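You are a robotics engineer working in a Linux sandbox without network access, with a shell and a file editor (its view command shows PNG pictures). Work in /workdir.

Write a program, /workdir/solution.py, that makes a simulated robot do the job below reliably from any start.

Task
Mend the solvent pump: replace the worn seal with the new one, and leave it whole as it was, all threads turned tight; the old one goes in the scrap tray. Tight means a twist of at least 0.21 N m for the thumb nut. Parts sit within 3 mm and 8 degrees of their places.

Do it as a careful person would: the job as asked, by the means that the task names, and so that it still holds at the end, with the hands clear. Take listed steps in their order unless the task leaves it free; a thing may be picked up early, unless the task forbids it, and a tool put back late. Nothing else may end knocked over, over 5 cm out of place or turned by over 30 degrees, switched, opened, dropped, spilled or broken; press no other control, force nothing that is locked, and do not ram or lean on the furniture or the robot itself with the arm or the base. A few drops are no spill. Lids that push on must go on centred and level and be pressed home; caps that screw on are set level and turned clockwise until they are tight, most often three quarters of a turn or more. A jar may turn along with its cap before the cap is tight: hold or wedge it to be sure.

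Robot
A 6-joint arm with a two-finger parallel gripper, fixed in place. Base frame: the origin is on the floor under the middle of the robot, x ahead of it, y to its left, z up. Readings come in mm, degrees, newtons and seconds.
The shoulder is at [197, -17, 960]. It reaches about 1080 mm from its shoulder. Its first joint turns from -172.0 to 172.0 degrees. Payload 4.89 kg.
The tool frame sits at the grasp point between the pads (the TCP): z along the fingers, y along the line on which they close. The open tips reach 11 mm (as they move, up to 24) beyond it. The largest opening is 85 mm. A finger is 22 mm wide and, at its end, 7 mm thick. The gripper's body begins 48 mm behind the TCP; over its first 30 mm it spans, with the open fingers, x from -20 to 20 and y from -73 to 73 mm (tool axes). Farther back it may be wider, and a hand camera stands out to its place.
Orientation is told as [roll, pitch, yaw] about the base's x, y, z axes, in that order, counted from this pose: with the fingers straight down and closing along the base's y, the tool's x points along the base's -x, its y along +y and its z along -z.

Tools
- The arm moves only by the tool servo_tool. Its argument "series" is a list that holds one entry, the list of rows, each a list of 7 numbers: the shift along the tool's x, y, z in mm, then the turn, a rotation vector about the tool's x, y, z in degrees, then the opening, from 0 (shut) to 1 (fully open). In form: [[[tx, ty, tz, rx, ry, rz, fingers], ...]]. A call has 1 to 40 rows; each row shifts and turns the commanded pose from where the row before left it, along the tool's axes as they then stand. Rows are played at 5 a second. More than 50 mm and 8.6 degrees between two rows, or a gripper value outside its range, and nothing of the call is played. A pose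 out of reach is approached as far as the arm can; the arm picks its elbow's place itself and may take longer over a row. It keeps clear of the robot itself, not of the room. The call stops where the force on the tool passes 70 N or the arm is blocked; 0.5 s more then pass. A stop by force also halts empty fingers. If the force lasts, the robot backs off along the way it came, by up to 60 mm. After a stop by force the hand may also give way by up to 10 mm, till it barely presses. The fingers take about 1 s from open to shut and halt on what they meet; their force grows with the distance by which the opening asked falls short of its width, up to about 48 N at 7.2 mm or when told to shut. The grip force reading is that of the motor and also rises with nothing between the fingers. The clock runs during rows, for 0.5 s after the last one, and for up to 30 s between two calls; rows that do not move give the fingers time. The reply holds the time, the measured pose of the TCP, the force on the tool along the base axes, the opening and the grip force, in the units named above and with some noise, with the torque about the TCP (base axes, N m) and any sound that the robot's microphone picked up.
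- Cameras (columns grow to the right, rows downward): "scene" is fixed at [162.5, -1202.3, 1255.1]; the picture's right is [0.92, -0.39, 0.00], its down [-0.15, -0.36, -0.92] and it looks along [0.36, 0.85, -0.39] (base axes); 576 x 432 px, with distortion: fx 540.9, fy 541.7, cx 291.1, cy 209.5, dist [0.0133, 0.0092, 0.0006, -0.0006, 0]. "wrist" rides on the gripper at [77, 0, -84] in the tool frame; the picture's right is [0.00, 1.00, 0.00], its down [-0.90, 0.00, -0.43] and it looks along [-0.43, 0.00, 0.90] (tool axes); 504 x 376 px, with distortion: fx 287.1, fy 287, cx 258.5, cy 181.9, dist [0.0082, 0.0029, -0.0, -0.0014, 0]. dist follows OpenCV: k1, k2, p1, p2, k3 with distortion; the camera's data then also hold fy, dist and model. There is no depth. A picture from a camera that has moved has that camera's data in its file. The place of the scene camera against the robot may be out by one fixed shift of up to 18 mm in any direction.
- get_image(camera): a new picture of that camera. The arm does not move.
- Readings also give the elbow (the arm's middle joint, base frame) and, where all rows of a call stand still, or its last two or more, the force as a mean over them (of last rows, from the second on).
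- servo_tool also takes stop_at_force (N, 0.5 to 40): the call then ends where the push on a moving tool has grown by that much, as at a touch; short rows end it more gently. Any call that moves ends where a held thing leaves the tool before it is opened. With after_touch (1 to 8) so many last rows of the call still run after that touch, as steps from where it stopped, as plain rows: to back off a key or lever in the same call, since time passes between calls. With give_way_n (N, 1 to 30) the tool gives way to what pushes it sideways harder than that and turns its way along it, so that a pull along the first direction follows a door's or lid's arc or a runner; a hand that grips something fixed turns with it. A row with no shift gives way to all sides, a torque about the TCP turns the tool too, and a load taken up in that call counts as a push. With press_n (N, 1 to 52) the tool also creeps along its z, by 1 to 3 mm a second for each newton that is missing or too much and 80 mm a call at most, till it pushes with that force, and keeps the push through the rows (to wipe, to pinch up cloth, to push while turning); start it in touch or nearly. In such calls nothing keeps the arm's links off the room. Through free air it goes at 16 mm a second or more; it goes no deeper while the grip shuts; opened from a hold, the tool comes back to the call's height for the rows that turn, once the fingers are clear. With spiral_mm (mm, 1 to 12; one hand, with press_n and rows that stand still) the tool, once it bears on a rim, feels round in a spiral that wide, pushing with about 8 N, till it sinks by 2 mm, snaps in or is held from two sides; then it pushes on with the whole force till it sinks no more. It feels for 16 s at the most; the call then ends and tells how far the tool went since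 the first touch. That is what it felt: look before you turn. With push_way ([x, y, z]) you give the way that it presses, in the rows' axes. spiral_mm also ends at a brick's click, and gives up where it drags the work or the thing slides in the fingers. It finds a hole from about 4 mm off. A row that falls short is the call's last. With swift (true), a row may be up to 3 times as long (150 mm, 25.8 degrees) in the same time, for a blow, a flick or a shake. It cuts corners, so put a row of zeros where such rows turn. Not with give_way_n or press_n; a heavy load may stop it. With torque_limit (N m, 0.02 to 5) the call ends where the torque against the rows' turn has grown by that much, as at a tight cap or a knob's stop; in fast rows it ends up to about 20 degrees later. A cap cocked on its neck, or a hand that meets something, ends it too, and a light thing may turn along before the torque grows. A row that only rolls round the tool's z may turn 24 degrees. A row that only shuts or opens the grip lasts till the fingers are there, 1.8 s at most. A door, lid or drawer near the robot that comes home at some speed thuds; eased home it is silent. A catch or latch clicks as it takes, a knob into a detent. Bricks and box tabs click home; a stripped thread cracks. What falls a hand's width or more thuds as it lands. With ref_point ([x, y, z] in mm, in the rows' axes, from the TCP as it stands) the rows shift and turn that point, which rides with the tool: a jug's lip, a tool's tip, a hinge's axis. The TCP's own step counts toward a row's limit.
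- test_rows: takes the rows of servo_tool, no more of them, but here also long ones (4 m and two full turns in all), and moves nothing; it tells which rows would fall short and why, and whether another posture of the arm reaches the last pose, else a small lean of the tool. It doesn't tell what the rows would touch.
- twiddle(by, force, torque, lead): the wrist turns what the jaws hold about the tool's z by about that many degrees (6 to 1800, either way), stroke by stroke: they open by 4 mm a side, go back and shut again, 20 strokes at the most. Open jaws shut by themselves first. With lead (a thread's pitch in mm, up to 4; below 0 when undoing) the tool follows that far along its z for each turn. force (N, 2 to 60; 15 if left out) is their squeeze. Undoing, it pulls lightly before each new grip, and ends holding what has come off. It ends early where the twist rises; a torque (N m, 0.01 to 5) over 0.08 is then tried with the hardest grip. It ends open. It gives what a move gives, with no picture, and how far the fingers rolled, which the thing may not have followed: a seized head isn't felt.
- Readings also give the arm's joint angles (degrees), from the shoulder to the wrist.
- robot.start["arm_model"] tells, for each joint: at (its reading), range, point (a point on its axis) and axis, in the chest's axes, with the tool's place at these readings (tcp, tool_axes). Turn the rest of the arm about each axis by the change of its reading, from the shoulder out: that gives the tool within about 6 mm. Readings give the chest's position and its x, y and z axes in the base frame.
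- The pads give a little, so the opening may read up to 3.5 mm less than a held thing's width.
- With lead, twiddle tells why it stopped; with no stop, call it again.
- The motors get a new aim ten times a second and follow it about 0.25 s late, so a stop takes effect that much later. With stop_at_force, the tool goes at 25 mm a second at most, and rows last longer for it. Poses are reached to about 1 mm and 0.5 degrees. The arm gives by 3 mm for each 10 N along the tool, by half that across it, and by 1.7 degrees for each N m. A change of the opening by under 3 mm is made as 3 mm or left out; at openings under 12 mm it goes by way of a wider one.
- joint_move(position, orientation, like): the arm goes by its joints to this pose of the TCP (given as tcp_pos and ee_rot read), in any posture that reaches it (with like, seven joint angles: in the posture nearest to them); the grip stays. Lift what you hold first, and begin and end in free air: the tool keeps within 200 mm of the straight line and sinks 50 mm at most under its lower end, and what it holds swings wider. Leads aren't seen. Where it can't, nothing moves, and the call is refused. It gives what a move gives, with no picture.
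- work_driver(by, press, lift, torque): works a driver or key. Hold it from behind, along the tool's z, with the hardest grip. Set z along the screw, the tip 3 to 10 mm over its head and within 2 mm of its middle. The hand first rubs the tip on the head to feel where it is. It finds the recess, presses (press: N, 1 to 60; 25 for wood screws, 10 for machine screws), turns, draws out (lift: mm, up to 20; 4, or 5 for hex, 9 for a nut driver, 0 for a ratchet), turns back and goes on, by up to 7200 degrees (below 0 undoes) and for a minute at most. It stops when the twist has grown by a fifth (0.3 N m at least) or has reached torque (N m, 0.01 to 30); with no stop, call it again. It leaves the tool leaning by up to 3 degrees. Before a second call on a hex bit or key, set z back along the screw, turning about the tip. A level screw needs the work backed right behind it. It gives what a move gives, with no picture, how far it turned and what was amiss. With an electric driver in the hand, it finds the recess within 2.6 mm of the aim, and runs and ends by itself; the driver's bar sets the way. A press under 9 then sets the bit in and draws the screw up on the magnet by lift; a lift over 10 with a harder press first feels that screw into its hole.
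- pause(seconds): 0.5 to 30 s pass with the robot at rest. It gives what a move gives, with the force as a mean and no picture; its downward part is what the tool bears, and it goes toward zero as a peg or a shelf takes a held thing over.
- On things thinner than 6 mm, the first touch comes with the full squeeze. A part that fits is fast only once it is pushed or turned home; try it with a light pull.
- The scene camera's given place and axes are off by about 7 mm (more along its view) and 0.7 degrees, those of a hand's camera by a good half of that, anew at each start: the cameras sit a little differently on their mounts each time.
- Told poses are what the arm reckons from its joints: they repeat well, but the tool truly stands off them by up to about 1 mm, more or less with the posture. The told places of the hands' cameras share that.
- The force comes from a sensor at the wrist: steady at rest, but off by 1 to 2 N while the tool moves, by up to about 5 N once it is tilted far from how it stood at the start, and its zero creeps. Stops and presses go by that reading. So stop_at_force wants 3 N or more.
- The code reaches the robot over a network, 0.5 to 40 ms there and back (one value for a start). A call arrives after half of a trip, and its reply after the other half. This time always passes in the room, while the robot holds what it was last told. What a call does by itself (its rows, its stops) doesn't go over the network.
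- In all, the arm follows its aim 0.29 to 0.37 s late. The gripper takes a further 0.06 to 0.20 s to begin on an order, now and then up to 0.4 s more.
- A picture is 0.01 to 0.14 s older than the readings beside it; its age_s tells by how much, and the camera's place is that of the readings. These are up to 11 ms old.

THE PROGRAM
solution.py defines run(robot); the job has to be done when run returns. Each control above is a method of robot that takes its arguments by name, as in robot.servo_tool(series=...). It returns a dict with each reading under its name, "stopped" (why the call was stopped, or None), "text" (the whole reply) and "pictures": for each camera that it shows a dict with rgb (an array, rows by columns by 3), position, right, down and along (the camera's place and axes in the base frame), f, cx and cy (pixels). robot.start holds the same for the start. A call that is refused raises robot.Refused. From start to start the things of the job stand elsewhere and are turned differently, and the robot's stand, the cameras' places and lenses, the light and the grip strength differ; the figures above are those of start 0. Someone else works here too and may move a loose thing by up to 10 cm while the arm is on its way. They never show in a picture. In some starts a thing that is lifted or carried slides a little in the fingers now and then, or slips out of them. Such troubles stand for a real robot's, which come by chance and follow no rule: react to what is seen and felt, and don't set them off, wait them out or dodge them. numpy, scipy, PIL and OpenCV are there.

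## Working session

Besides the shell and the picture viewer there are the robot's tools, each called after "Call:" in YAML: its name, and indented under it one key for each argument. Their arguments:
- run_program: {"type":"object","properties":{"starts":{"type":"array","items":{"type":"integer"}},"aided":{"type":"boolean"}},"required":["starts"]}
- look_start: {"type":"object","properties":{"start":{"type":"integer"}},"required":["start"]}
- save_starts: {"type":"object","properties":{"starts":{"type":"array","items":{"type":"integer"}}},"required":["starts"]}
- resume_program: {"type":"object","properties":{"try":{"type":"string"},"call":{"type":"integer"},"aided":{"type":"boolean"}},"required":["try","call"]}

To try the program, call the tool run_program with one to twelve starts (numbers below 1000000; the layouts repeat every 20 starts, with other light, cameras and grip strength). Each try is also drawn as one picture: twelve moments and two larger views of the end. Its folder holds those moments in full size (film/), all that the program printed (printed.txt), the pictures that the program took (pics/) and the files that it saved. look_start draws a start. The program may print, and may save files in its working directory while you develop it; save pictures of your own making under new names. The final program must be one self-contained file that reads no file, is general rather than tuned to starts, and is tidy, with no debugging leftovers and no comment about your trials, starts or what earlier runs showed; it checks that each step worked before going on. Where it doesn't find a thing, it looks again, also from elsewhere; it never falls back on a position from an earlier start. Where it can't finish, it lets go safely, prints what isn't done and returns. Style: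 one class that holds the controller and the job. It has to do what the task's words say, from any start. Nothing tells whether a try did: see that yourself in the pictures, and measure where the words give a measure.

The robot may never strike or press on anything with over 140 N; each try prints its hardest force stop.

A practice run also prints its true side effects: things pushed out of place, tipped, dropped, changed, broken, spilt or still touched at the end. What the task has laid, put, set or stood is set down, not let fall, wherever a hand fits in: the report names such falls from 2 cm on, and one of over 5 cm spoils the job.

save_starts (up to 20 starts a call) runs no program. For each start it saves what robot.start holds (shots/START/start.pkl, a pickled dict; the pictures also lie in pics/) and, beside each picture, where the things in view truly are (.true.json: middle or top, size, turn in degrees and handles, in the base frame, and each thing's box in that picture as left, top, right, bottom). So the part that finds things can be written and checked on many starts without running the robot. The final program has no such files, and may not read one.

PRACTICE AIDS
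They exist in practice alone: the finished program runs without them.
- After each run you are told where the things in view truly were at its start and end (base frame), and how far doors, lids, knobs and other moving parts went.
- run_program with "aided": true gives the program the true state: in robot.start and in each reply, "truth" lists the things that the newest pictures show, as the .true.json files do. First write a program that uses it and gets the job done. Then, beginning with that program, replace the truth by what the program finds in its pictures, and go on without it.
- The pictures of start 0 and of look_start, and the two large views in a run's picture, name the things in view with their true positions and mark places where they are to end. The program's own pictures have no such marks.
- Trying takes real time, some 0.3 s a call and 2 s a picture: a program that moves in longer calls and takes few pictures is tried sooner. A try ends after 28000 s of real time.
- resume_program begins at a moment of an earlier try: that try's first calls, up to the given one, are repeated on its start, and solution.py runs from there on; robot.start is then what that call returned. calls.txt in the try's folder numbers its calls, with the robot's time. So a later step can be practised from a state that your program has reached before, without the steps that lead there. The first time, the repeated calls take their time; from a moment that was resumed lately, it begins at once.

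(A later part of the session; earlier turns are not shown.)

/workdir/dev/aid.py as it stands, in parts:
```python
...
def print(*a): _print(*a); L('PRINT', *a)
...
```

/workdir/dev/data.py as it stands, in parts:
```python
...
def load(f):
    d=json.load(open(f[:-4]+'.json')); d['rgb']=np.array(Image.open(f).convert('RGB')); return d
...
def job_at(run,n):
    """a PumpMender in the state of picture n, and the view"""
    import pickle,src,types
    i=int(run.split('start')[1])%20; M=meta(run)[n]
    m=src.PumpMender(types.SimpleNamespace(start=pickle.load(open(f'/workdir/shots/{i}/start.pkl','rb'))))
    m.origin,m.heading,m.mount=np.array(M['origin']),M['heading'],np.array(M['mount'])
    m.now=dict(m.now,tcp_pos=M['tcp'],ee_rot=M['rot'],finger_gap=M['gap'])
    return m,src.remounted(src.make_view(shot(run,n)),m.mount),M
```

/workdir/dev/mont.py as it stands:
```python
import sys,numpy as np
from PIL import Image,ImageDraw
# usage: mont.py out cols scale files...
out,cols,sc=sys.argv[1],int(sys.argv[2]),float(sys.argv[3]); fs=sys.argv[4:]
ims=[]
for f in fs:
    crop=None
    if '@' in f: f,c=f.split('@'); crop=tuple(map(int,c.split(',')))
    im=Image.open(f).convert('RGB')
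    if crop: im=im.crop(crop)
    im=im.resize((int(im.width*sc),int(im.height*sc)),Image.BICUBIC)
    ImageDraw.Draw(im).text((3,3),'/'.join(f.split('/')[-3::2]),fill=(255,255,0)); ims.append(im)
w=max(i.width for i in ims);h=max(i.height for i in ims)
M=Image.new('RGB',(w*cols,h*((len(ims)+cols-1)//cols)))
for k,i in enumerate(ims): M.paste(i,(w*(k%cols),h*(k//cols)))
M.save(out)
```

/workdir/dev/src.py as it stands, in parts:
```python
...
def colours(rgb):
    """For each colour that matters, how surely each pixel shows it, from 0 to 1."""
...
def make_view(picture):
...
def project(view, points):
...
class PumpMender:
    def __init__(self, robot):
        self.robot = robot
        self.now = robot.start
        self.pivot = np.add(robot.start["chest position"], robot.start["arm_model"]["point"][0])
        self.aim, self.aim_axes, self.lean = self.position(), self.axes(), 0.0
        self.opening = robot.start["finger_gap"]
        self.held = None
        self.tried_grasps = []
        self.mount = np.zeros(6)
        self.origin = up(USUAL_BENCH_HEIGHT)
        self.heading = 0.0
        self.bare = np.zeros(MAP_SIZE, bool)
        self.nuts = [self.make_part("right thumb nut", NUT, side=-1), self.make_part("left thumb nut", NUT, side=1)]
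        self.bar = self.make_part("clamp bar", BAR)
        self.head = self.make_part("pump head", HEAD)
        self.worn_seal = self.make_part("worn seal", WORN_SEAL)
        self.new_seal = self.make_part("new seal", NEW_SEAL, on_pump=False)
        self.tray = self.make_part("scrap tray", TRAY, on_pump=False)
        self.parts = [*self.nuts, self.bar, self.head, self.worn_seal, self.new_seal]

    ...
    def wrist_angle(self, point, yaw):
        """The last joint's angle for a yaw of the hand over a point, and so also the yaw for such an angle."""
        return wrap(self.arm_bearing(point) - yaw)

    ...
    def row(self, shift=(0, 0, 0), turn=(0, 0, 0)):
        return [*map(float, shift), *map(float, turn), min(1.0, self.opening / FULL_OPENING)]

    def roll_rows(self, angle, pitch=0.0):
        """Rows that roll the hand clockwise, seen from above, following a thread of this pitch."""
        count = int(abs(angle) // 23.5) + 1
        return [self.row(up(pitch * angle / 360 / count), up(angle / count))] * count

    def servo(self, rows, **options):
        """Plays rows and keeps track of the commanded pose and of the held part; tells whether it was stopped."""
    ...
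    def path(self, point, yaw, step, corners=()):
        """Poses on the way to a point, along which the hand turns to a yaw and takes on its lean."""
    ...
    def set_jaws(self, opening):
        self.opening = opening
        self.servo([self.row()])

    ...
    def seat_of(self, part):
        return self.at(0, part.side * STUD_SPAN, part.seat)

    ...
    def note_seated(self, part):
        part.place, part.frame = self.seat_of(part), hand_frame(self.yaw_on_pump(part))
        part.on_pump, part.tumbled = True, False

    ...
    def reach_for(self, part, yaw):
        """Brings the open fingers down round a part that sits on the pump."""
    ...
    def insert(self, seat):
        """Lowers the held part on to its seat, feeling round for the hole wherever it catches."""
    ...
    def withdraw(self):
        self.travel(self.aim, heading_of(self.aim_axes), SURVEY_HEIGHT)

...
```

Call:
run_program:
  starts: [480,481,482,483,484,485,486,487,488,489,490,491]

```text
start 480: the program ran to its end; ended at 756 s after 319 calls; force stops 0; side effects: none; picture: runs/030_start480/film.png
truly, at the start (base frame, mm): new seal middle [492.0, -202.0, 746.0], turned -154.0 degrees; pump head middle [515.0, -400.0, 831.0], turned -90.0 degrees; clamp bar middle [515.0, -400.0, 846.0], turned -90.0 degrees; thumb nut middle [515.0, -353.0, 860.0], turned -90.0 degrees; thumb nut middle [515.0, -447.0, 860.0], turned -90.0 degrees; scrap top [624.0, -678.0, 744.0], turned -101.0 degrees
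truly, at the end (base frame, mm): pump head middle [516.0, -400.0, 831.0], turned -90.0 degrees; clamp bar middle [515.0, -400.0, 846.0], turned -90.0 degrees; thumb nut middle [515.0, -353.0, 860.0], turned 19.0 degrees; thumb nut middle [515.0, -447.0, 860.0], turned 121.0 degrees; worn seal middle [623.0, -679.0, 750.0], turned -50.0 degrees; scrap top [624.0, -678.0, 744.0], turned -101.0 degrees; pump leaflet middle [772.0, -374.0, 873.0], turned -95.0 degrees
Setback: the right thumb nut slipped out of the fingers.
The pump is mended.

start 481: the program ran to its end; ended at 634 s after 266 calls; force stops 0; side effects: none; picture: runs/030_start481/film.png
truly, at the start (base frame, mm): new seal middle [614.0, -217.0, 746.0], turned 68.0 degrees; pump head middle [515.0, -350.0, 831.0], turned -90.0 degrees; clamp bar middle [515.0, -350.0, 846.0], turned -90.0 degrees; thumb nut middle [515.0, -303.0, 860.0], turned -90.0 degrees; thumb nut middle [515.0, -397.0, 860.0], turned -90.0 degrees; scrap top [593.0, -647.0, 744.0], turned -94.0 degrees
truly, at the end (base frame, mm): pump head middle [515.0, -350.0, 831.0], turned -90.0 degrees; clamp bar middle [514.0, -349.0, 846.0], turned -90.0 degrees; thumb nut middle [515.0, -303.0, 860.0], turned 43.0 degrees; thumb nut middle [515.0, -397.0, 860.0], turned 16.0 degrees; worn seal middle [592.0, -647.0, 750.0], turned -1.0 degrees; scrap top [593.0, -647.0, 744.0], turned -94.0 degrees; pump leaflet middle [788.0, -312.0, 873.0], turned -99.0 degrees
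The pump is mended.

start 482: the program ran to its end; ended at 655 s after 276 calls; force stops 0; side effects: none; picture: runs/030_start482/film.png
truly, at the start (base frame, mm): new seal middle [447.0, -232.0, 746.0], turned -41.0 degrees; pump head middle [515.0, -450.0, 831.0], turned -90.0 degrees; clamp bar middle [515.0, -450.0, 846.0], turned -90.0 degrees; thumb nut middle [515.0, -403.0, 860.0], turned -90.0 degrees; thumb nut middle [515.0, -497.0, 860.0], turned -90.0 degrees; scrap top [738.0, -695.0, 744.0], turned -79.0 degrees
truly, at the end (base frame, mm): pump head middle [515.0, -450.0, 831.0], turned -90.0 degrees; clamp bar middle [514.0, -450.0, 846.0], turned -90.0 degrees; thumb nut middle [515.0, -403.0, 860.0], turned 47.0 degrees; thumb nut middle [515.0, -497.0, 860.0], turned 14.0 degrees; worn seal middle [737.0, -696.0, 750.0], turned -46.0 degrees; scrap top [738.0, -695.0, 744.0], turned -79.0 degrees; pump leaflet middle [759.0, -356.0, 873.0], turned -77.0 degrees
Setback: the clamp bar is no longer where it was.
The pump is mended.

start 483: the program ran to its end; ended at 783 s after 332 calls; force stops 0; side effects: none; picture: runs/030_start483/film.png
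truly, at the start (base frame, mm): new seal middle [204.0, 779.0, 746.0], turned 86.0 degrees; pump head middle [187.0, 682.0, 831.0], turned -45.0 degrees; clamp bar middle [187.0, 682.0, 846.0], turned -45.0 degrees; thumb nut middle [154.0, 716.0, 860.0], turned -45.0 degrees; thumb nut middle [221.0, 649.0, 860.0], turned -45.0 degrees; scrap top [374.0, 507.0, 744.0], turned -67.0 degrees; steel tray middle [562.0, 336.0, 752.0], turned -45.0 degrees; muslin middle [673.0, 507.0, 766.0], its own corners [[651.0, 459.0, 741.0], [753.0, 429.0, 741.0], [659.0, 580.0, 772.0], [604.0, 617.0, 741.0]], 17% lying open; scrap tray middle [374.0, 507.0, 752.0], turned -67.0 degrees
truly, at the end (base frame, mm): pump head middle [188.0, 682.0, 831.0], turned -45.0 degrees; clamp bar middle [187.0, 682.0, 846.0], turned -45.0 degrees; thumb nut middle [154.0, 716.0, 860.0], turned 99.0 degrees; thumb nut middle [221.0, 649.0, 860.0], turned 48.0 degrees; worn seal middle [372.0, 506.0, 750.0], turned -135.0 degrees; scrap top [374.0, 507.0, 744.0], turned -67.0 degrees; pump leaflet middle [472.0, 902.0, 873.0], turned -64.0 degrees
Setback: the fingers did not close on the right thumb nut.
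Setback: the left thumb nut slipped out of the fingers.
The pump is mended.

start 484: the program ran to its end; ended at 775 s after 339 calls; force stops 0; side effects: none; picture: runs/030_start484/film.png
truly, at the start (base frame, mm): new seal middle [688.0, -152.0, 746.0], turned 163.0 degrees; pump head middle [615.0, -250.0, 831.0], turned -90.0 degrees; clamp bar middle [615.0, -250.0, 846.0], turned -90.0 degrees; thumb nut middle [615.0, -203.0, 860.0], turned -90.0 degrees; thumb nut middle [615.0, -297.0, 860.0], turned -90.0 degrees; scrap top [617.0, -484.0, 744.0], turned -115.0 degrees
truly, at the end (base frame, mm): pump head middle [615.0, -250.0, 831.0], turned -90.0 degrees; clamp bar middle [614.0, -250.0, 846.0], turned -90.0 degrees; thumb nut middle [615.0, -203.0, 860.0], turned 33.0 degrees; thumb nut middle [615.0, -297.0, 860.0], turned 13.0 degrees; worn seal middle [617.0, -484.0, 750.0], turned -150.0 degrees; scrap top [617.0, -484.0, 744.0], turned -115.0 degrees; scrap tray middle [617.0, -484.0, 752.0], turned -115.0 degrees
Setback: the worn seal slipped out of the fingers.
Setback: the fingers met something on their way to the worn seal.
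The pump is mended.

start 485: the program ran to its end; ended at 618 s after 258 calls; force stops 0; side effects: none; picture: runs/030_start485/film.png
truly, at the start (base frame, mm): new seal middle [671.0, -41.0, 746.0], turned -129.0 degrees; pump head middle [465.0, -350.0, 831.0], turned -90.0 degrees; clamp bar middle [465.0, -350.0, 846.0], turned -90.0 degrees; thumb nut middle [465.0, -303.0, 860.0], turned -90.0 degrees; thumb nut middle [465.0, -397.0, 860.0], turned -90.0 degrees; scrap top [585.0, -592.0, 744.0], turned -110.0 degrees
truly, at the end (base frame, mm): pump head middle [465.0, -350.0, 831.0], turned -90.0 degrees; clamp bar middle [464.0, -349.0, 846.0], turned -90.0 degrees; thumb nut middle [465.0, -303.0, 860.0], turned 59.0 degrees; thumb nut middle [465.0, -397.0, 860.0], turned 13.0 degrees; worn seal middle [586.0, -591.0, 750.0], turned 0.0 degrees; scrap top [585.0, -592.0, 744.0], turned -110.0 degrees
The pump is mended.

start 486: the program ran to its end; ended at 629 s after 262 calls; force stops 0; side effects: none; picture: runs/030_start486/film.png
truly, at the start (base frame, mm): new seal middle [615.0, -161.0, 746.0], turned 149.0 degrees; pump head middle [515.0, -300.0, 831.0], turned -90.0 degrees; clamp bar middle [515.0, -300.0, 846.0], turned -90.0 degrees; thumb nut middle [515.0, -253.0, 860.0], turned -90.0 degrees; thumb nut middle [515.0, -347.0, 860.0], turned -90.0 degrees; scrap top [573.0, -487.0, 744.0], turned -81.0 degrees
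truly, at the end (base frame, mm): pump head middle [515.0, -300.0, 831.0], turned -90.0 degrees; clamp bar middle [515.0, -301.0, 846.0], turned -90.0 degrees; thumb nut middle [515.0, -253.0, 860.0], turned 48.0 degrees; thumb nut middle [515.0, -347.0, 860.0], turned 52.0 degrees; worn seal middle [572.0, -488.0, 750.0], turned 0.0 degrees; scrap top [573.0, -487.0, 744.0], turned -81.0 degrees; pump leaflet middle [794.0, -268.0, 873.0], turned -88.0 degrees; scrap tray middle [573.0, -487.0, 752.0], turned -81.0 degrees
The pump is mended.

start 487: the program ran to its end; ended at 610 s after 263 calls; force stops 0; side effects: none; picture: runs/030_start487/film.png
truly, at the start (base frame, mm): new seal middle [771.0, -245.0, 746.0], turned 120.0 degrees; pump head middle [615.0, -300.0, 831.0], turned -90.0 degrees; clamp bar middle [615.0, -300.0, 846.0], turned -90.0 degrees; thumb nut middle [615.0, -253.0, 860.0], turned -90.0 degrees; thumb nut middle [615.0, -347.0, 860.0], turned -90.0 degrees; scrap top [767.0, -477.0, 744.0], turned -103.0 degrees; scrap tray middle [767.0, -477.0, 752.0], turned -103.0 degrees
truly, at the end (base frame, mm): pump head middle [615.0, -301.0, 831.0], turned -95.0 degrees; clamp bar middle [616.0, -300.0, 846.0], turned -90.0 degrees; thumb nut middle [615.0, -253.0, 860.0], turned 32.0 degrees; thumb nut middle [615.0, -347.0, 860.0], turned -48.0 degrees; worn seal middle [766.0, -477.0, 750.0], turned 0.0 degrees; scrap top [767.0, -477.0, 744.0], turned -103.0 degrees; scrap tray middle [767.0, -477.0, 752.0], turned -103.0 degrees; pump leaflet middle [964.0, -338.0, 873.0], turned -84.0 degrees
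The pump is mended.

start 488: the program ran to its end; ended at 1053 s after 390 calls; force stops 0; side effects: none; picture: runs/030_start488/film.png
truly, at the start (base frame, mm): new seal middle [686.0, -67.0, 746.0], turned -109.0 degrees; pump head middle [565.0, -350.0, 831.0], turned -90.0 degrees; clamp bar middle [565.0, -350.0, 846.0], turned -90.0 degrees; thumb nut middle [565.0, -303.0, 860.0], turned -90.0 degrees; thumb nut middle [565.0, -397.0, 860.0], turned -90.0 degrees
truly, at the end (base frame, mm): pump head middle [565.0, -350.0, 831.0], turned -70.0 degrees; clamp bar middle [565.0, -351.0, 846.0], turned -90.0 degrees; thumb nut middle [565.0, -303.0, 860.0], turned 53.0 degrees; thumb nut middle [565.0, -397.0, 860.0], turned 32.0 degrees; worn seal middle [622.0, -589.0, 750.0], turned 0.0 degrees; scrap top [621.0, -590.0, 744.0], turned -123.0 degrees; scrap tray middle [621.0, -590.0, 752.0], turned -123.0 degrees
Setback: something lies where the pump head was to go.
Setback: the pump head slipped out of the fingers.
Setback: the pump head slipped out of the fingers.
The pump is mended.

start 489: the program ran to its end; ended at 676 s after 300 calls; force stops 0; side effects: none; picture: runs/030_start489/film.png
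truly, at the start (base frame, mm): new seal middle [577.0, -284.0, 746.0], turned 5.0 degrees; pump head middle [615.0, -400.0, 831.0], turned -90.0 degrees; clamp bar middle [615.0, -400.0, 846.0], turned -90.0 degrees; thumb nut middle [615.0, -353.0, 860.0], turned -90.0 degrees; thumb nut middle [615.0, -447.0, 860.0], turned -90.0 degrees; scrap top [690.0, -600.0, 744.0], turned -123.0 degrees
truly, at the end (base frame, mm): pump head middle [614.0, -400.0, 831.0], turned -90.0 degrees; clamp bar middle [614.0, -400.0, 846.0], turned -90.0 degrees; thumb nut middle [615.0, -353.0, 860.0], turned 41.0 degrees; thumb nut middle [615.0, -447.0, 860.0], turned 45.0 degrees; worn seal middle [689.0, -600.0, 750.0], turned 0.0 degrees; scrap top [690.0, -600.0, 744.0], turned -123.0 degrees; pump leaflet middle [941.0, -391.0, 873.0], turned -82.0 degrees; scrap tray middle [690.0, -600.0, 752.0], turned -123.0 degrees
Setback: the clamp bar slipped out of the fingers.
The pump is mended.

start 490: the program ran to its end; ended at 640 s after 274 calls; force stops 0; side effects: none; picture: runs/030_start490/film.png
truly, at the start (base frame, mm): new seal middle [657.0, -81.0, 746.0], turned -84.0 degrees; pump head middle [565.0, -300.0, 831.0], turned -90.0 degrees; clamp bar middle [565.0, -300.0, 846.0], turned -90.0 degrees; thumb nut middle [565.0, -253.0, 860.0], turned -90.0 degrees; thumb nut middle [565.0, -347.0, 860.0], turned -90.0 degrees; scrap top [583.0, -542.0, 744.0], turned -102.0 degrees
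truly, at the end (base frame, mm): pump head middle [565.0, -300.0, 831.0], turned -90.0 degrees; clamp bar middle [565.0, -300.0, 846.0], turned -90.0 degrees; thumb nut middle [565.0, -253.0, 860.0], turned 44.0 degrees; thumb nut middle [565.0, -347.0, 860.0], turned 34.0 degrees; worn seal middle [581.0, -543.0, 750.0], turned 0.0 degrees; scrap top [583.0, -542.0, 744.0], turned -102.0 degrees; pump leaflet middle [879.0, -377.0, 873.0], turned -86.0 degrees; scrap tray middle [583.0, -542.0, 752.0], turned -102.0 degrees
The pump is mended.

start 491: the program ran to its end; ended at 603 s after 263 calls; force stops 0; side effects: none; picture: runs/030_start491/film.png
truly, at the start (base frame, mm): new seal middle [511.0, -234.0, 746.0], turned 77.0 degrees; pump head middle [415.0, -300.0, 831.0], turned -90.0 degrees; clamp bar middle [415.0, -300.0, 846.0], turned -90.0 degrees; thumb nut middle [415.0, -253.0, 860.0], turned -90.0 degrees; thumb nut middle [415.0, -347.0, 860.0], turned -90.0 degrees; scrap top [522.0, -586.0, 744.0], turned -101.0 degrees
truly, at the end (base frame, mm): pump head middle [415.0, -300.0, 831.0], turned -90.0 degrees; clamp bar middle [415.0, -300.0, 846.0], turned -90.0 degrees; thumb nut middle [415.0, -253.0, 860.0], turned 15.0 degrees; thumb nut middle [415.0, -347.0, 860.0], turned 11.0 degrees; worn seal middle [520.0, -586.0, 750.0], turned 0.0 degrees; scrap top [522.0, -586.0, 744.0], turned -101.0 degrees
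The pump is mended.
```

```bash
cd /workdir; ls runs/030_start480 runs/030_start480/film; ls runs/030_start480/pics | head -8; ls runs/030_start480/pics | wc -l; tail -40 runs/030_start480/calls.txt | cut -c1-260; cat dev/show.py
```

```text
runs/030_start480:
calls.txt
film
film.png
pics
printed.txt
solution.py

runs/030_start480/film:
00_0s.png
01_25s.png
02_63s.png
03_89s.png
04_117s.png
05_150s.png
06_225s.png
07_288s.png
08_360s.png
09_465s.png
10_646s.png
11_756s.png
000_scene.json
000_scene.png
000_wrist.json
000_wrist.png
002_scene.json
002_scene.png
004_wrist.json
004_wrist.png
96
280 707.3 s servo_tool
281 710.5 s servo_tool
282 711.5 s servo_tool
283 712.8 s servo_tool
284 715.4 s servo_tool
285 715.4 s get_image
286 717.0 s servo_tool
287 718.0 s servo_tool
288 720.0 s servo_tool
289 721.5 s servo_tool
290 722.5 s servo_tool
291 723.5 s servo_tool
292 724.6 s servo_tool
293 725.6 s servo_tool
294 726.7 s servo_tool
295 727.7 s servo_tool
296 728.8 s servo_tool
297 730.0 s servo_tool
298 731.2 s servo_tool
299 732.9 s servo_tool
300 733.9 s servo_tool
301 736.0 s servo_tool
302 737.4 s servo_tool
303 738.4 s servo_tool
304 739.5 s servo_tool
305 740.5 s servo_tool
306 741.5 s servo_tool
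307 742.6 s servo_tool
308 743.6 s servo_tool
309 744.7 s servo_tool
310 745.7 s servo_tool
311 746.8 s servo_tool
312 747.8 s servo_tool
313 748.8 s servo_tool
314 749.9 s servo_tool
315 750.9 s servo_tool
316 752.0 s servo_tool
317 753.2 s servo_tool
318 754.4 s servo_tool
319 756.1 s servo_tool
import sys; sys.path.insert(0,'/workdir/dev')
from data import *
# usage: s.py run:n ... -> /tmp/a.png montage
import subprocess
fs=[]
for a in sys.argv[3:]:
    crop=''
    if '@' in a: a,crop=a.split('@'); crop='@'+crop
    r,n=a.split(':'); fs.append(shot_file(r,int(n))+crop)
subprocess.run(['python','/workdir/dev/mont.py','/tmp/a.png',sys.argv[1],sys.argv[2],*fs])
```

View /workdir/runs/030_start488/film.png

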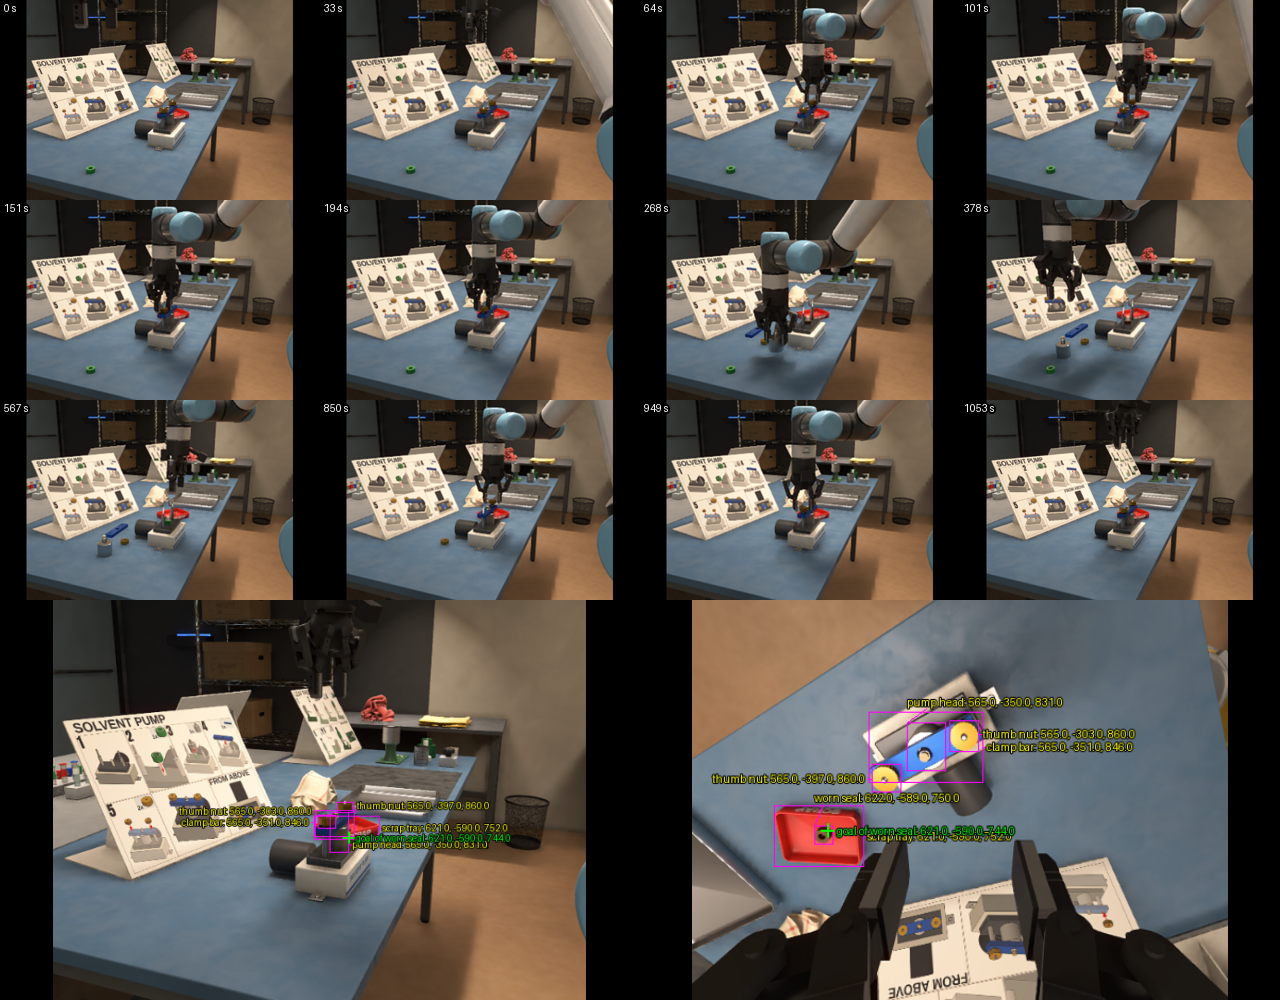

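```bash
cd /workdir; cat > dev/endchk.py <<'E'
"""montage of the new seal on its seat, from the program's own pictures, for unaided runs"""
import sys, glob, json, numpy as np, cv2
from PIL import Image
sys.path.insert(0,'/workdir/dev')
import src as S
def view(f):
    j=json.load(open(f[:-4]+'.json')); j['rgb']=np.array(Image.open(f).convert('RGB'))
    if 'f' not in j: j['f']=j['fx']
    return S.make_view(j), j['rgb']
run=sys.argv[1]; pumps=eval(sys.argv[2]); tiles=[]
for start,xy in pumps.items():
    best=None
    for f in sorted(glob.glob(f'/workdir/runs/{run}_start{start}/pics/*_wrist.png')):
        v,rgb=view(f); p=S.project(v,np.array([[*xy,808.]]))[0]
        if not (40<p[0]<464 and 40<p[1]<250): continue
        x,y=p.astype(int); g=v.colours['deep green'][y-25:y+25,x-25:x+25].mean()
        if g>0.03: best=(f,rgb[y-40:y+40,x-40:x+40])
    t=cv2.resize(best[1],(300,300),interpolation=cv2.INTER_CUBIC) if best else np.zeros((300,300,3),np.uint8)
    t=np.ascontiguousarray(t); cv2.putText(t,f"{start} {best and best[0].split('/')[-1][:3]}",(4,18),0,0.6,(255,255,0),2); tiles.append(t)
while len(tiles)%4: tiles.append(np.zeros((300,300,3),np.uint8))
Image.fromarray(np.vstack([np.hstack(tiles[i:i+4]) for i in range(0,len(tiles),4)])).save('/tmp/seals.png')
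E
cat runs/030_start480/pics/004_wrist.json | head -c 700; echo
python dev/endchk.py 030 "{480:(515,-400),481:(515,-350),482:(515,-450),483:(187,682),484:(615,-250),485:(465,-350),486:(515,-300),487:(615,-300),488:(565,-350),489:(615,-400),490:(565,-300),491:(415,-300)}"; ls runs/030_start488/pics/*wrist.png | xargs -n1 basename | cut -c1-3 | tr '\n' ' '
```

```text
{"position": [385.2, -389.6, 1163.9], "right": [-0.0008, 1.0, 0.0024], "down": [0.9028, -0.0004, 0.4302], "along": [0.4302, 0.0025, -0.9028], "f": 287.1, "cx": 258.5, "cy": 181.9, "fy": 287.0, "dist": [0.0082, 0.0029, -0.0, -0.0014, 0], "model": "radial", "age_s": 0.017}
000 004 007 009 012 020 022 025 027 030 075 115 129 140 148 150 152 155 157 160 164 168 171 181 183 186 189 191 193 197 201 204 217 230 233 236 247 249 251 254 256 258 262 266 269 279 281 284 286 288 292 296 299 312 314 317 328 330 333 360 362 365 391 
```

View /tmp/seals.png

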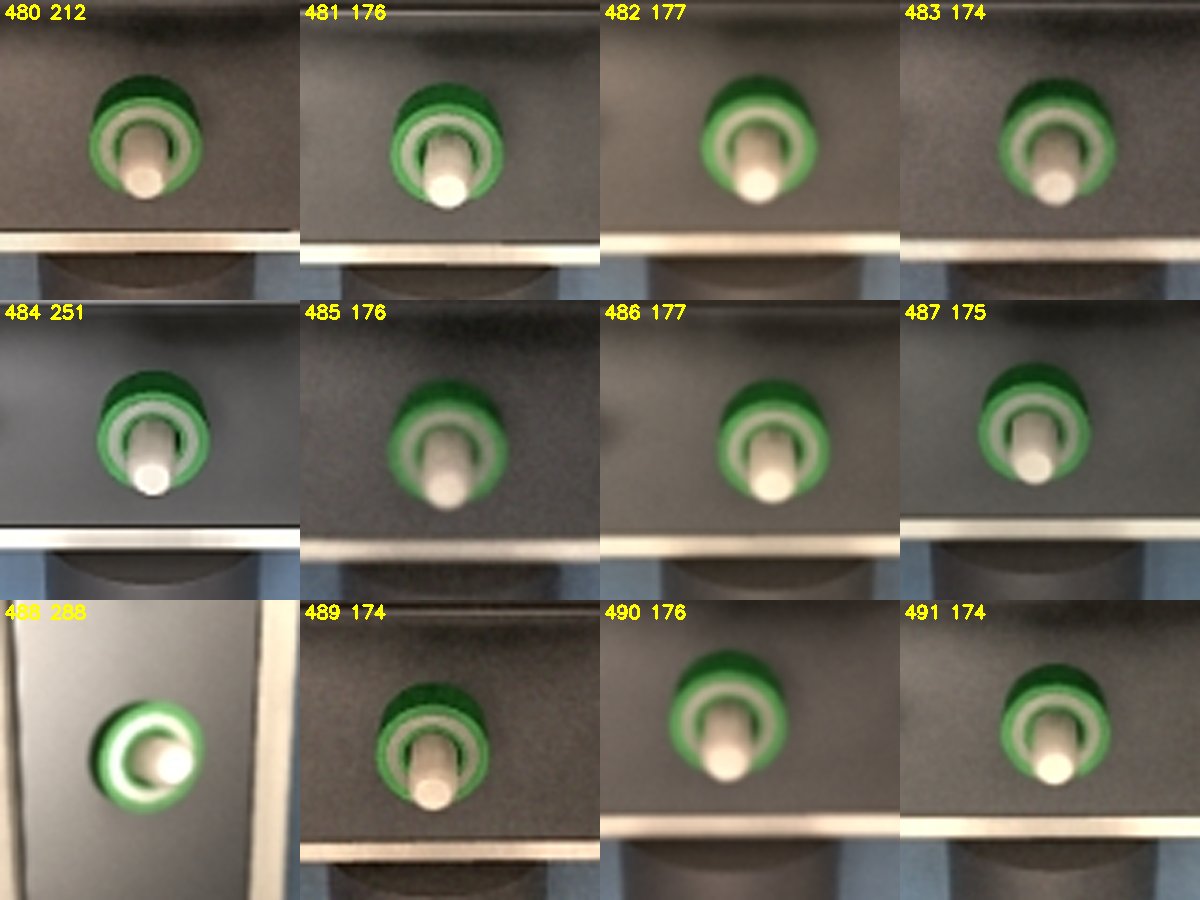

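```bash
cd /workdir; P=runs/030_start488/pics; python dev/mont.py /tmp/a.png 3 0.85 $P/157_wrist.png $P/160_wrist.png $P/164_wrist.png $P/193_wrist.png $P/197_wrist.png $P/201_wrist.png $P/292_wrist.png $P/296_wrist.png $P/299_wrist.png
```

```text
(no output)
```

View /tmp/a.png

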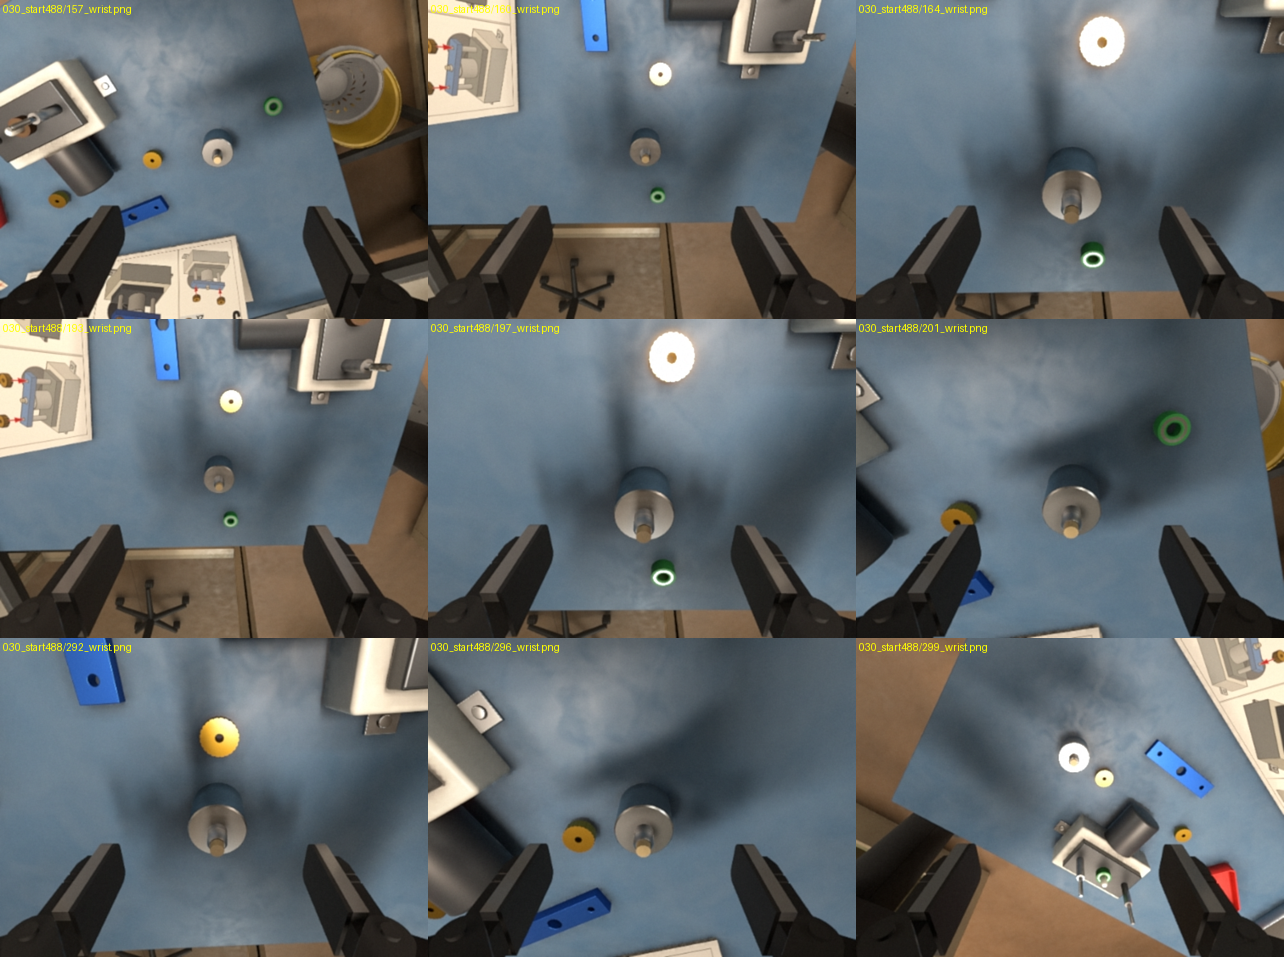

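Call:
run_program:
  starts: [492,493,494,495,496,497,498,499,502,503,507,511]

```text
start 492: the program ran to its end; ended at 647 s after 284 calls; force stops 0; side effects: none; picture: runs/031_start492/film.png
truly, at the start (base frame, mm): new seal middle [602.0, -286.0, 746.0], turned -74.0 degrees; pump head middle [565.0, -450.0, 831.0], turned -90.0 degrees; clamp bar middle [565.0, -450.0, 846.0], turned -90.0 degrees; thumb nut middle [565.0, -403.0, 860.0], turned -90.0 degrees; thumb nut middle [565.0, -497.0, 860.0], turned -90.0 degrees; scrap top [623.0, -594.0, 744.0], turned -121.0 degrees
truly, at the end (base frame, mm): pump head middle [564.0, -450.0, 831.0], turned -90.0 degrees; clamp bar middle [565.0, -451.0, 846.0], turned -90.0 degrees; thumb nut middle [565.0, -403.0, 860.0], turned 102.0 degrees; thumb nut middle [565.0, -497.0, 860.0], turned 46.0 degrees; worn seal middle [622.0, -593.0, 750.0], turned 0.0 degrees; scrap top [623.0, -594.0, 744.0], turned -121.0 degrees; scrap tray middle [623.0, -594.0, 752.0], turned -121.0 degrees; pump leaflet middle [924.0, -508.0, 873.0], turned -103.0 degrees
The pump is mended.

start 493: the program ran to its end; ended at 633 s after 263 calls; force stops 0; side effects: none; picture: runs/031_start493/film.png
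truly, at the start (base frame, mm): new seal middle [780.0, -220.0, 746.0], turned 68.0 degrees; pump head middle [615.0, -350.0, 831.0], turned -90.0 degrees; clamp bar middle [615.0, -350.0, 846.0], turned -90.0 degrees; thumb nut middle [615.0, -303.0, 860.0], turned -90.0 degrees; thumb nut middle [615.0, -397.0, 860.0], turned -90.0 degrees; scrap top [649.0, -544.0, 744.0], turned -130.0 degrees
truly, at the end (base frame, mm): pump head middle [615.0, -350.0, 831.0], turned -90.0 degrees; clamp bar middle [615.0, -350.0, 846.0], turned -90.0 degrees; thumb nut middle [615.0, -303.0, 860.0], turned 34.0 degrees; thumb nut middle [615.0, -397.0, 860.0], turned 34.0 degrees; worn seal middle [649.0, -543.0, 750.0], turned 0.0 degrees; scrap top [649.0, -544.0, 744.0], turned -130.0 degrees; scrap tray middle [649.0, -544.0, 752.0], turned -130.0 degrees; pump leaflet middle [958.0, -432.0, 873.0], turned -75.0 degrees
The pump is mended.

start 494: the program ran to its end; ended at 632 s after 260 calls; force stops 0; side effects: none; picture: runs/031_start494/film.png
truly, at the start (base frame, mm): new seal middle [686.0, -196.0, 746.0], turned 172.0 degrees; pump head middle [565.0, -300.0, 831.0], turned -90.0 degrees; clamp bar middle [565.0, -300.0, 846.0], turned -90.0 degrees; thumb nut middle [565.0, -253.0, 860.0], turned -90.0 degrees; thumb nut middle [565.0, -347.0, 860.0], turned -90.0 degrees; scrap top [642.0, -495.0, 744.0], turned -113.0 degrees
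truly, at the end (base frame, mm): pump head middle [565.0, -300.0, 831.0], turned -90.0 degrees; clamp bar middle [565.0, -301.0, 846.0], turned -91.0 degrees; thumb nut middle [565.0, -253.0, 860.0], turned 136.0 degrees; thumb nut middle [565.0, -347.0, 860.0], turned 43.0 degrees; worn seal middle [641.0, -495.0, 750.0], turned 0.0 degrees; scrap top [642.0, -495.0, 744.0], turned -113.0 degrees; scrap tray middle [642.0, -495.0, 752.0], turned -113.0 degrees; pump leaflet middle [910.0, -320.0, 873.0], turned -104.0 degrees
The pump is mended.

start 495: the program ran to its end; ended at 646 s after 272 calls; force stops 0; side effects: none; picture: runs/031_start495/film.png
truly, at the start (base frame, mm): new seal middle [619.0, -129.0, 746.0], turned -29.0 degrees; pump head middle [465.0, -250.0, 831.0], turned -90.0 degrees; clamp bar middle [465.0, -250.0, 846.0], turned -90.0 degrees; thumb nut middle [465.0, -203.0, 860.0], turned -90.0 degrees; thumb nut middle [465.0, -297.0, 860.0], turned -90.0 degrees; scrap top [549.0, -403.0, 744.0], turned -94.0 degrees; pump leaflet middle [778.0, -265.0, 873.0], turned -95.0 degrees; scrap tray middle [549.0, -403.0, 752.0], turned -94.0 degrees
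truly, at the end (base frame, mm): pump head middle [465.0, -250.0, 831.0], turned -90.0 degrees; clamp bar middle [465.0, -250.0, 846.0], turned -90.0 degrees; thumb nut middle [465.0, -203.0, 860.0], turned -16.0 degrees; thumb nut middle [465.0, -297.0, 860.0], turned 51.0 degrees; worn seal middle [550.0, -403.0, 750.0], turned 0.0 degrees; scrap top [549.0, -403.0, 744.0], turned -94.0 degrees; scrap tray middle [549.0, -403.0, 752.0], turned -94.0 degrees; pump leaflet middle [778.0, -265.0, 873.0], turned -95.0 degrees
Setback: the left thumb nut is no longer where it was.
The pump is mended.

start 496: the program ran to its end; ended at 624 s after 260 calls; force stops 0; side effects: none; picture: runs/031_start496/film.png
truly, at the start (base frame, mm): new seal middle [642.0, -126.0, 746.0], turned 100.0 degrees; pump head middle [615.0, -300.0, 831.0], turned -90.0 degrees; clamp bar middle [615.0, -300.0, 846.0], turned -90.0 degrees; thumb nut middle [615.0, -253.0, 860.0], turned -90.0 degrees; thumb nut middle [615.0, -347.0, 860.0], turned -90.0 degrees
truly, at the end (base frame, mm): pump head middle [615.0, -300.0, 831.0], turned -90.0 degrees; clamp bar middle [615.0, -300.0, 846.0], turned -90.0 degrees; thumb nut middle [615.0, -253.0, 860.0], turned 31.0 degrees; thumb nut middle [615.0, -347.0, 860.0], turned 31.0 degrees; worn seal middle [762.0, -550.0, 750.0], turned -38.0 degrees; scrap top [763.0, -549.0, 744.0], turned -123.0 degrees
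The pump is mended.

start 497: the program ran to its end; ended at 641 s after 276 calls; force stops 0; side effects: none; picture: runs/031_start497/film.png
truly, at the start (base frame, mm): new seal middle [546.0, -257.0, 746.0], turned 13.0 degrees; pump head middle [465.0, -400.0, 831.0], turned -90.0 degrees; clamp bar middle [465.0, -400.0, 846.0], turned -90.0 degrees; thumb nut middle [465.0, -353.0, 860.0], turned -90.0 degrees; thumb nut middle [465.0, -447.0, 860.0], turned -90.0 degrees; scrap top [600.0, -609.0, 744.0], turned -93.0 degrees
truly, at the end (base frame, mm): pump head middle [465.0, -400.0, 831.0], turned -90.0 degrees; clamp bar middle [465.0, -400.0, 846.0], turned -90.0 degrees; thumb nut middle [465.0, -353.0, 860.0], turned 48.0 degrees; thumb nut middle [465.0, -447.0, 860.0], turned 21.0 degrees; worn seal middle [600.0, -608.0, 750.0], turned 0.0 degrees; scrap top [600.0, -609.0, 744.0], turned -93.0 degrees; pump leaflet middle [803.0, -414.0, 873.0], turned -96.0 degrees; scrap tray middle [600.0, -609.0, 752.0], turned -93.0 degrees
Setback: the new seal is no longer where it was.
The pump is mended.

start 498: the program ran to its end; ended at 813 s after 342 calls; force stops 0; side effects: none; picture: runs/031_start498/film.png
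truly, at the start (base frame, mm): new seal middle [572.0, -97.0, 746.0], turned 118.0 degrees; pump head middle [615.0, -400.0, 831.0], turned -90.0 degrees; clamp bar middle [615.0, -400.0, 846.0], turned -90.0 degrees; thumb nut middle [615.0, -353.0, 860.0], turned -90.0 degrees; thumb nut middle [615.0, -447.0, 860.0], turned -90.0 degrees; scrap top [614.0, -600.0, 744.0], turned -79.0 degrees
truly, at the end (base frame, mm): pump head middle [614.0, -400.0, 831.0], turned -90.0 degrees; clamp bar middle [615.0, -400.0, 846.0], turned -90.0 degrees; thumb nut middle [615.0, -353.0, 860.0], turned 42.0 degrees; thumb nut middle [615.0, -447.0, 860.0], turned -56.0 degrees; worn seal middle [613.0, -599.0, 750.0], turned -1.0 degrees; scrap top [614.0, -600.0, 744.0], turned -79.0 degrees; pump leaflet middle [926.0, -368.0, 873.0], turned -93.0 degrees; scrap tray middle [614.0, -600.0, 752.0], turned -79.0 degrees
Setback: the pump head is no longer where it was.
Setback: the right thumb nut slipped out of the fingers.
Setback: the left thumb nut slipped out of the fingers.
The pump is mended.

start 499: the program ran to its end; ended at 781 s after 337 calls; force stops 0; side effects: none; picture: runs/031_start499/film.png
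truly, at the start (base frame, mm): new seal middle [762.0, -43.0, 746.0], turned 63.0 degrees; pump head middle [515.0, -350.0, 831.0], turned -90.0 degrees; clamp bar middle [515.0, -350.0, 846.0], turned -90.0 degrees; thumb nut middle [515.0, -303.0, 860.0], turned -90.0 degrees; thumb nut middle [515.0, -397.0, 860.0], turned -90.0 degrees; scrap top [582.0, -535.0, 744.0], turned -86.0 degrees
truly, at the end (base frame, mm): pump head middle [515.0, -350.0, 831.0], turned -90.0 degrees; clamp bar middle [515.0, -351.0, 846.0], turned -90.0 degrees; thumb nut middle [515.0, -303.0, 860.0], turned 53.0 degrees; thumb nut middle [515.0, -397.0, 860.0], turned 43.0 degrees; worn seal middle [580.0, -535.0, 750.0], turned 0.0 degrees; scrap top [582.0, -535.0, 744.0], turned -86.0 degrees; scrap tray middle [582.0, -535.0, 752.0], turned -86.0 degrees; pump leaflet middle [879.0, -394.0, 873.0], turned -77.0 degrees
Setback: the new seal slipped out of the fingers.
Setback: the fingers did not close on the new seal.
The pump is mended.

start 502: the program ran to its end; ended at 1060 s after 442 calls; force stops 0; side effects: none; picture: runs/031_start502/film.png
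truly, at the start (base frame, mm): new seal middle [447.0, -232.0, 746.0], turned -41.0 degrees; pump head middle [515.0, -450.0, 831.0], turned -90.0 degrees; clamp bar middle [515.0, -450.0, 846.0], turned -90.0 degrees; thumb nut middle [515.0, -403.0, 860.0], turned -90.0 degrees; thumb nut middle [515.0, -497.0, 860.0], turned -90.0 degrees; scrap top [738.0, -695.0, 744.0], turned -79.0 degrees
truly, at the end (base frame, mm): pump head middle [515.0, -450.0, 831.0], turned -86.0 degrees; clamp bar middle [515.0, -450.0, 846.0], turned -90.0 degrees; thumb nut middle [515.0, -403.0, 860.0], turned 170.0 degrees; thumb nut middle [515.0, -497.0, 860.0], turned 163.0 degrees; worn seal middle [734.0, -693.0, 750.0], turned -46.0 degrees; scrap top [738.0, -695.0, 744.0], turned -79.0 degrees; pump leaflet middle [759.0, -356.0, 873.0], turned -77.0 degrees
Setback: the right thumb nut slipped out of the fingers.
Setback: the left thumb nut slipped out of the fingers.
The pump is mended.

start 503: the program ran to its end; ended at 640 s after 282 calls; force stops 0; side effects: none; picture: runs/031_start503/film.png
truly, at the start (base frame, mm): new seal middle [204.0, 779.0, 746.0], turned 86.0 degrees; pump head middle [187.0, 682.0, 831.0], turned -45.0 degrees; clamp bar middle [187.0, 682.0, 846.0], turned -45.0 degrees; thumb nut middle [154.0, 716.0, 860.0], turned -45.0 degrees; thumb nut middle [221.0, 649.0, 860.0], turned -45.0 degrees; scrap top [374.0, 507.0, 744.0], turned -67.0 degrees; scrap tray middle [374.0, 507.0, 752.0], turned -67.0 degrees
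truly, at the end (base frame, mm): pump head middle [187.0, 682.0, 831.0], turned -45.0 degrees; clamp bar middle [187.0, 681.0, 846.0], turned -45.0 degrees; thumb nut middle [154.0, 716.0, 860.0], turned 60.0 degrees; thumb nut middle [221.0, 649.0, 860.0], turned 46.0 degrees; worn seal middle [373.0, 507.0, 750.0], turned -135.0 degrees; scrap top [374.0, 507.0, 744.0], turned -67.0 degrees; pump leaflet middle [472.0, 902.0, 873.0], turned -64.0 degrees
The pump is mended.

start 507: the program ran to its end; ended at 615 s after 253 calls; force stops 0; side effects: none; picture: runs/031_start507/film.png
truly, at the start (base frame, mm): new seal middle [771.0, -245.0, 746.0], turned 120.0 degrees; pump head middle [615.0, -300.0, 831.0], turned -90.0 degrees; clamp bar middle [615.0, -300.0, 846.0], turned -90.0 degrees; thumb nut middle [615.0, -253.0, 860.0], turned -90.0 degrees; thumb nut middle [615.0, -347.0, 860.0], turned -90.0 degrees; scrap top [767.0, -477.0, 744.0], turned -103.0 degrees
truly, at the end (base frame, mm): pump head middle [615.0, -301.0, 831.0], turned -90.0 degrees; clamp bar middle [615.0, -300.0, 846.0], turned -90.0 degrees; thumb nut middle [615.0, -253.0, 860.0], turned 33.0 degrees; thumb nut middle [615.0, -347.0, 860.0], turned -46.0 degrees; worn seal middle [767.0, -476.0, 750.0], turned 0.0 degrees; scrap top [767.0, -477.0, 744.0], turned -103.0 degrees; scrap tray middle [767.0, -477.0, 752.0], turned -103.0 degrees; pump leaflet middle [964.0, -338.0, 873.0], turned -84.0 degrees
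The pump is mended.

start 511: the program ran to its end; ended at 614 s after 268 calls; force stops 0; side effects: none; picture: runs/031_start511/film.png
truly, at the start (base frame, mm): pump head middle [415.0, -300.0, 831.0], turned -90.0 degrees; clamp bar middle [415.0, -300.0, 846.0], turned -90.0 degrees; thumb nut middle [415.0, -253.0, 860.0], turned -90.0 degrees; thumb nut middle [415.0, -347.0, 860.0], turned -90.0 degrees; scrap top [522.0, -586.0, 744.0], turned -101.0 degrees; scrap tray middle [522.0, -586.0, 752.0], turned -101.0 degrees
truly, at the end (base frame, mm): pump head middle [414.0, -300.0, 831.0], turned -90.0 degrees; clamp bar middle [415.0, -300.0, 846.0], turned -90.0 degrees; thumb nut middle [415.0, -253.0, 860.0], turned 47.0 degrees; thumb nut middle [415.0, -347.0, 860.0], turned 17.0 degrees; worn seal middle [521.0, -586.0, 750.0], turned 0.0 degrees; scrap top [522.0, -586.0, 744.0], turned -101.0 degrees
The pump is mended.
```

```bash
cd /workdir
python dev/endchk.py 031 "{492:(565,-450),493:(615,-350),494:(565,-300),495:(465,-250),496:(615,-300),497:(465,-400),498:(615,-400),499:(515,-350),502:(515,-450),503:(187,682),507:(615,-300),511:(415,-300)}"
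cat > dev/probe.py <<'E'


# ======================= dev probe: twist at which each nut of a finished pump begins to turn on
def run(robot):
    import pickle
    first = pickle.load(open(sorted(__import__('glob').glob('/workdir/shots/*/start.pkl'))[0], 'rb')) if 'arm_model' not in robot.start else robot.start
    robot.start.setdefault('arm_model', first['arm_model']); robot.start.setdefault('chest position', first['chest position'])
    job = PumpMender(robot)
    def truth(name): return [t for t in robot.get_image(camera='wrist')['truth'] if t['name'] == name]
    bar = truth('clamp bar')[0]
    job.origin, job.heading = np.array([*bar['centre'][:2], 740.3]), 0.0
    nuts = truth('thumb nut'); job.origin[:2] = np.mean([n['centre'][:2] for n in nuts], axis=0)
    for part in job.parts[:4]: job.note_seated(part)
    def yaws(): return [round(t['yaw'], 1) for t in sorted(truth('thumb nut'), key=lambda t: t['centre'][1])]
    print('true yaws before', yaws())
    for nut in job.nuts:
        job.reach_for(nut, job.wrist_angle(job.seat_of(nut), -60))
        rest = job.now['wrist_torque'][2]; job.set_jaws(12); readings = []
        for _ in range(12):
            job.servo(job.roll_rows(1.0) + [job.row()]); readings.append(round(job.now['wrist_torque'][2] - rest, 2))
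            if readings[-1] > 0.27: break
        job.set_jaws(42); job.withdraw()
        print(nut.name, 'twist per 1 deg step', readings, 'true yaws after', yaws())
E
python - <<'E'
import pickle,glob
f=sorted(glob.glob('/workdir/shots/*/start.pkl'))[0]; s=pickle.load(open(f,'rb')); print(f, s['chest position'], s['arm_model']['point'][0])
p=open('/workdir/dev/probe.py').read()
a=p.index("    import pickle"); b=p.index("    job = PumpMender")
p=p[:a]+f"    robot.start.setdefault('arm_model', dict(point=[{list(s['arm_model']['point'][0])}])); robot.start.setdefault('chest position', {list(s['chest position'])})\n"+p[b:]
open('/workdir/dev/probe.py','w').write(p)
E
cat dev/src.py dev/probe.py > solution.py; tail -22 solution.py; tail -1 runs/031_start494/calls.txt runs/031_start502/calls.txt 2>/dev/null || (tail -n1 runs/031_start494/calls.txt; tail -n1 runs/031_start502/calls.txt)
```

```text
/workdir/shots/0/start.pkl [0.1, -0.1, 960.1] [60.0, 0.0, 0.0]
    PumpMender(robot).mend()


# ======================= dev probe: twist at which each nut of a finished pump begins to turn on
def run(robot):
    robot.start.setdefault('arm_model', dict(point=[[60.0, 0.0, 0.0]])); robot.start.setdefault('chest position', [0.1, -0.1, 960.1])
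    job = PumpMender(robot)
    def truth(name): return [t for t in robot.get_image(camera='wrist')['truth'] if t['name'] == name]
    bar = truth('clamp bar')[0]
    job.origin, job.heading = np.array([*bar['centre'][:2], 740.3]), 0.0
    nuts = truth('thumb nut'); job.origin[:2] = np.mean([n['centre'][:2] for n in nuts], axis=0)
    for part in job.parts[:4]: job.note_seated(part)
    def yaws(): return [round(t['yaw'], 1) for t in sorted(truth('thumb nut'), key=lambda t: t['centre'][1])]
    print('true yaws before', yaws())
    for nut in job.nuts:
        job.reach_for(nut, job.wrist_angle(job.seat_of(nut), -60))
        rest = job.now['wrist_torque'][2]; job.set_jaws(12); readings = []
        for _ in range(12):
            job.servo(job.roll_rows(1.0) + [job.row()]); readings.append(round(job.now['wrist_torque'][2] - rest, 2))
            if readings[-1] > 0.27: break
        job.set_jaws(42); job.withdraw()
        print(nut.name, 'twist per 1 deg step', readings, 'true yaws after', yaws())
260 631.5 s servo_tool
442 1060.5 s servo_tool
```

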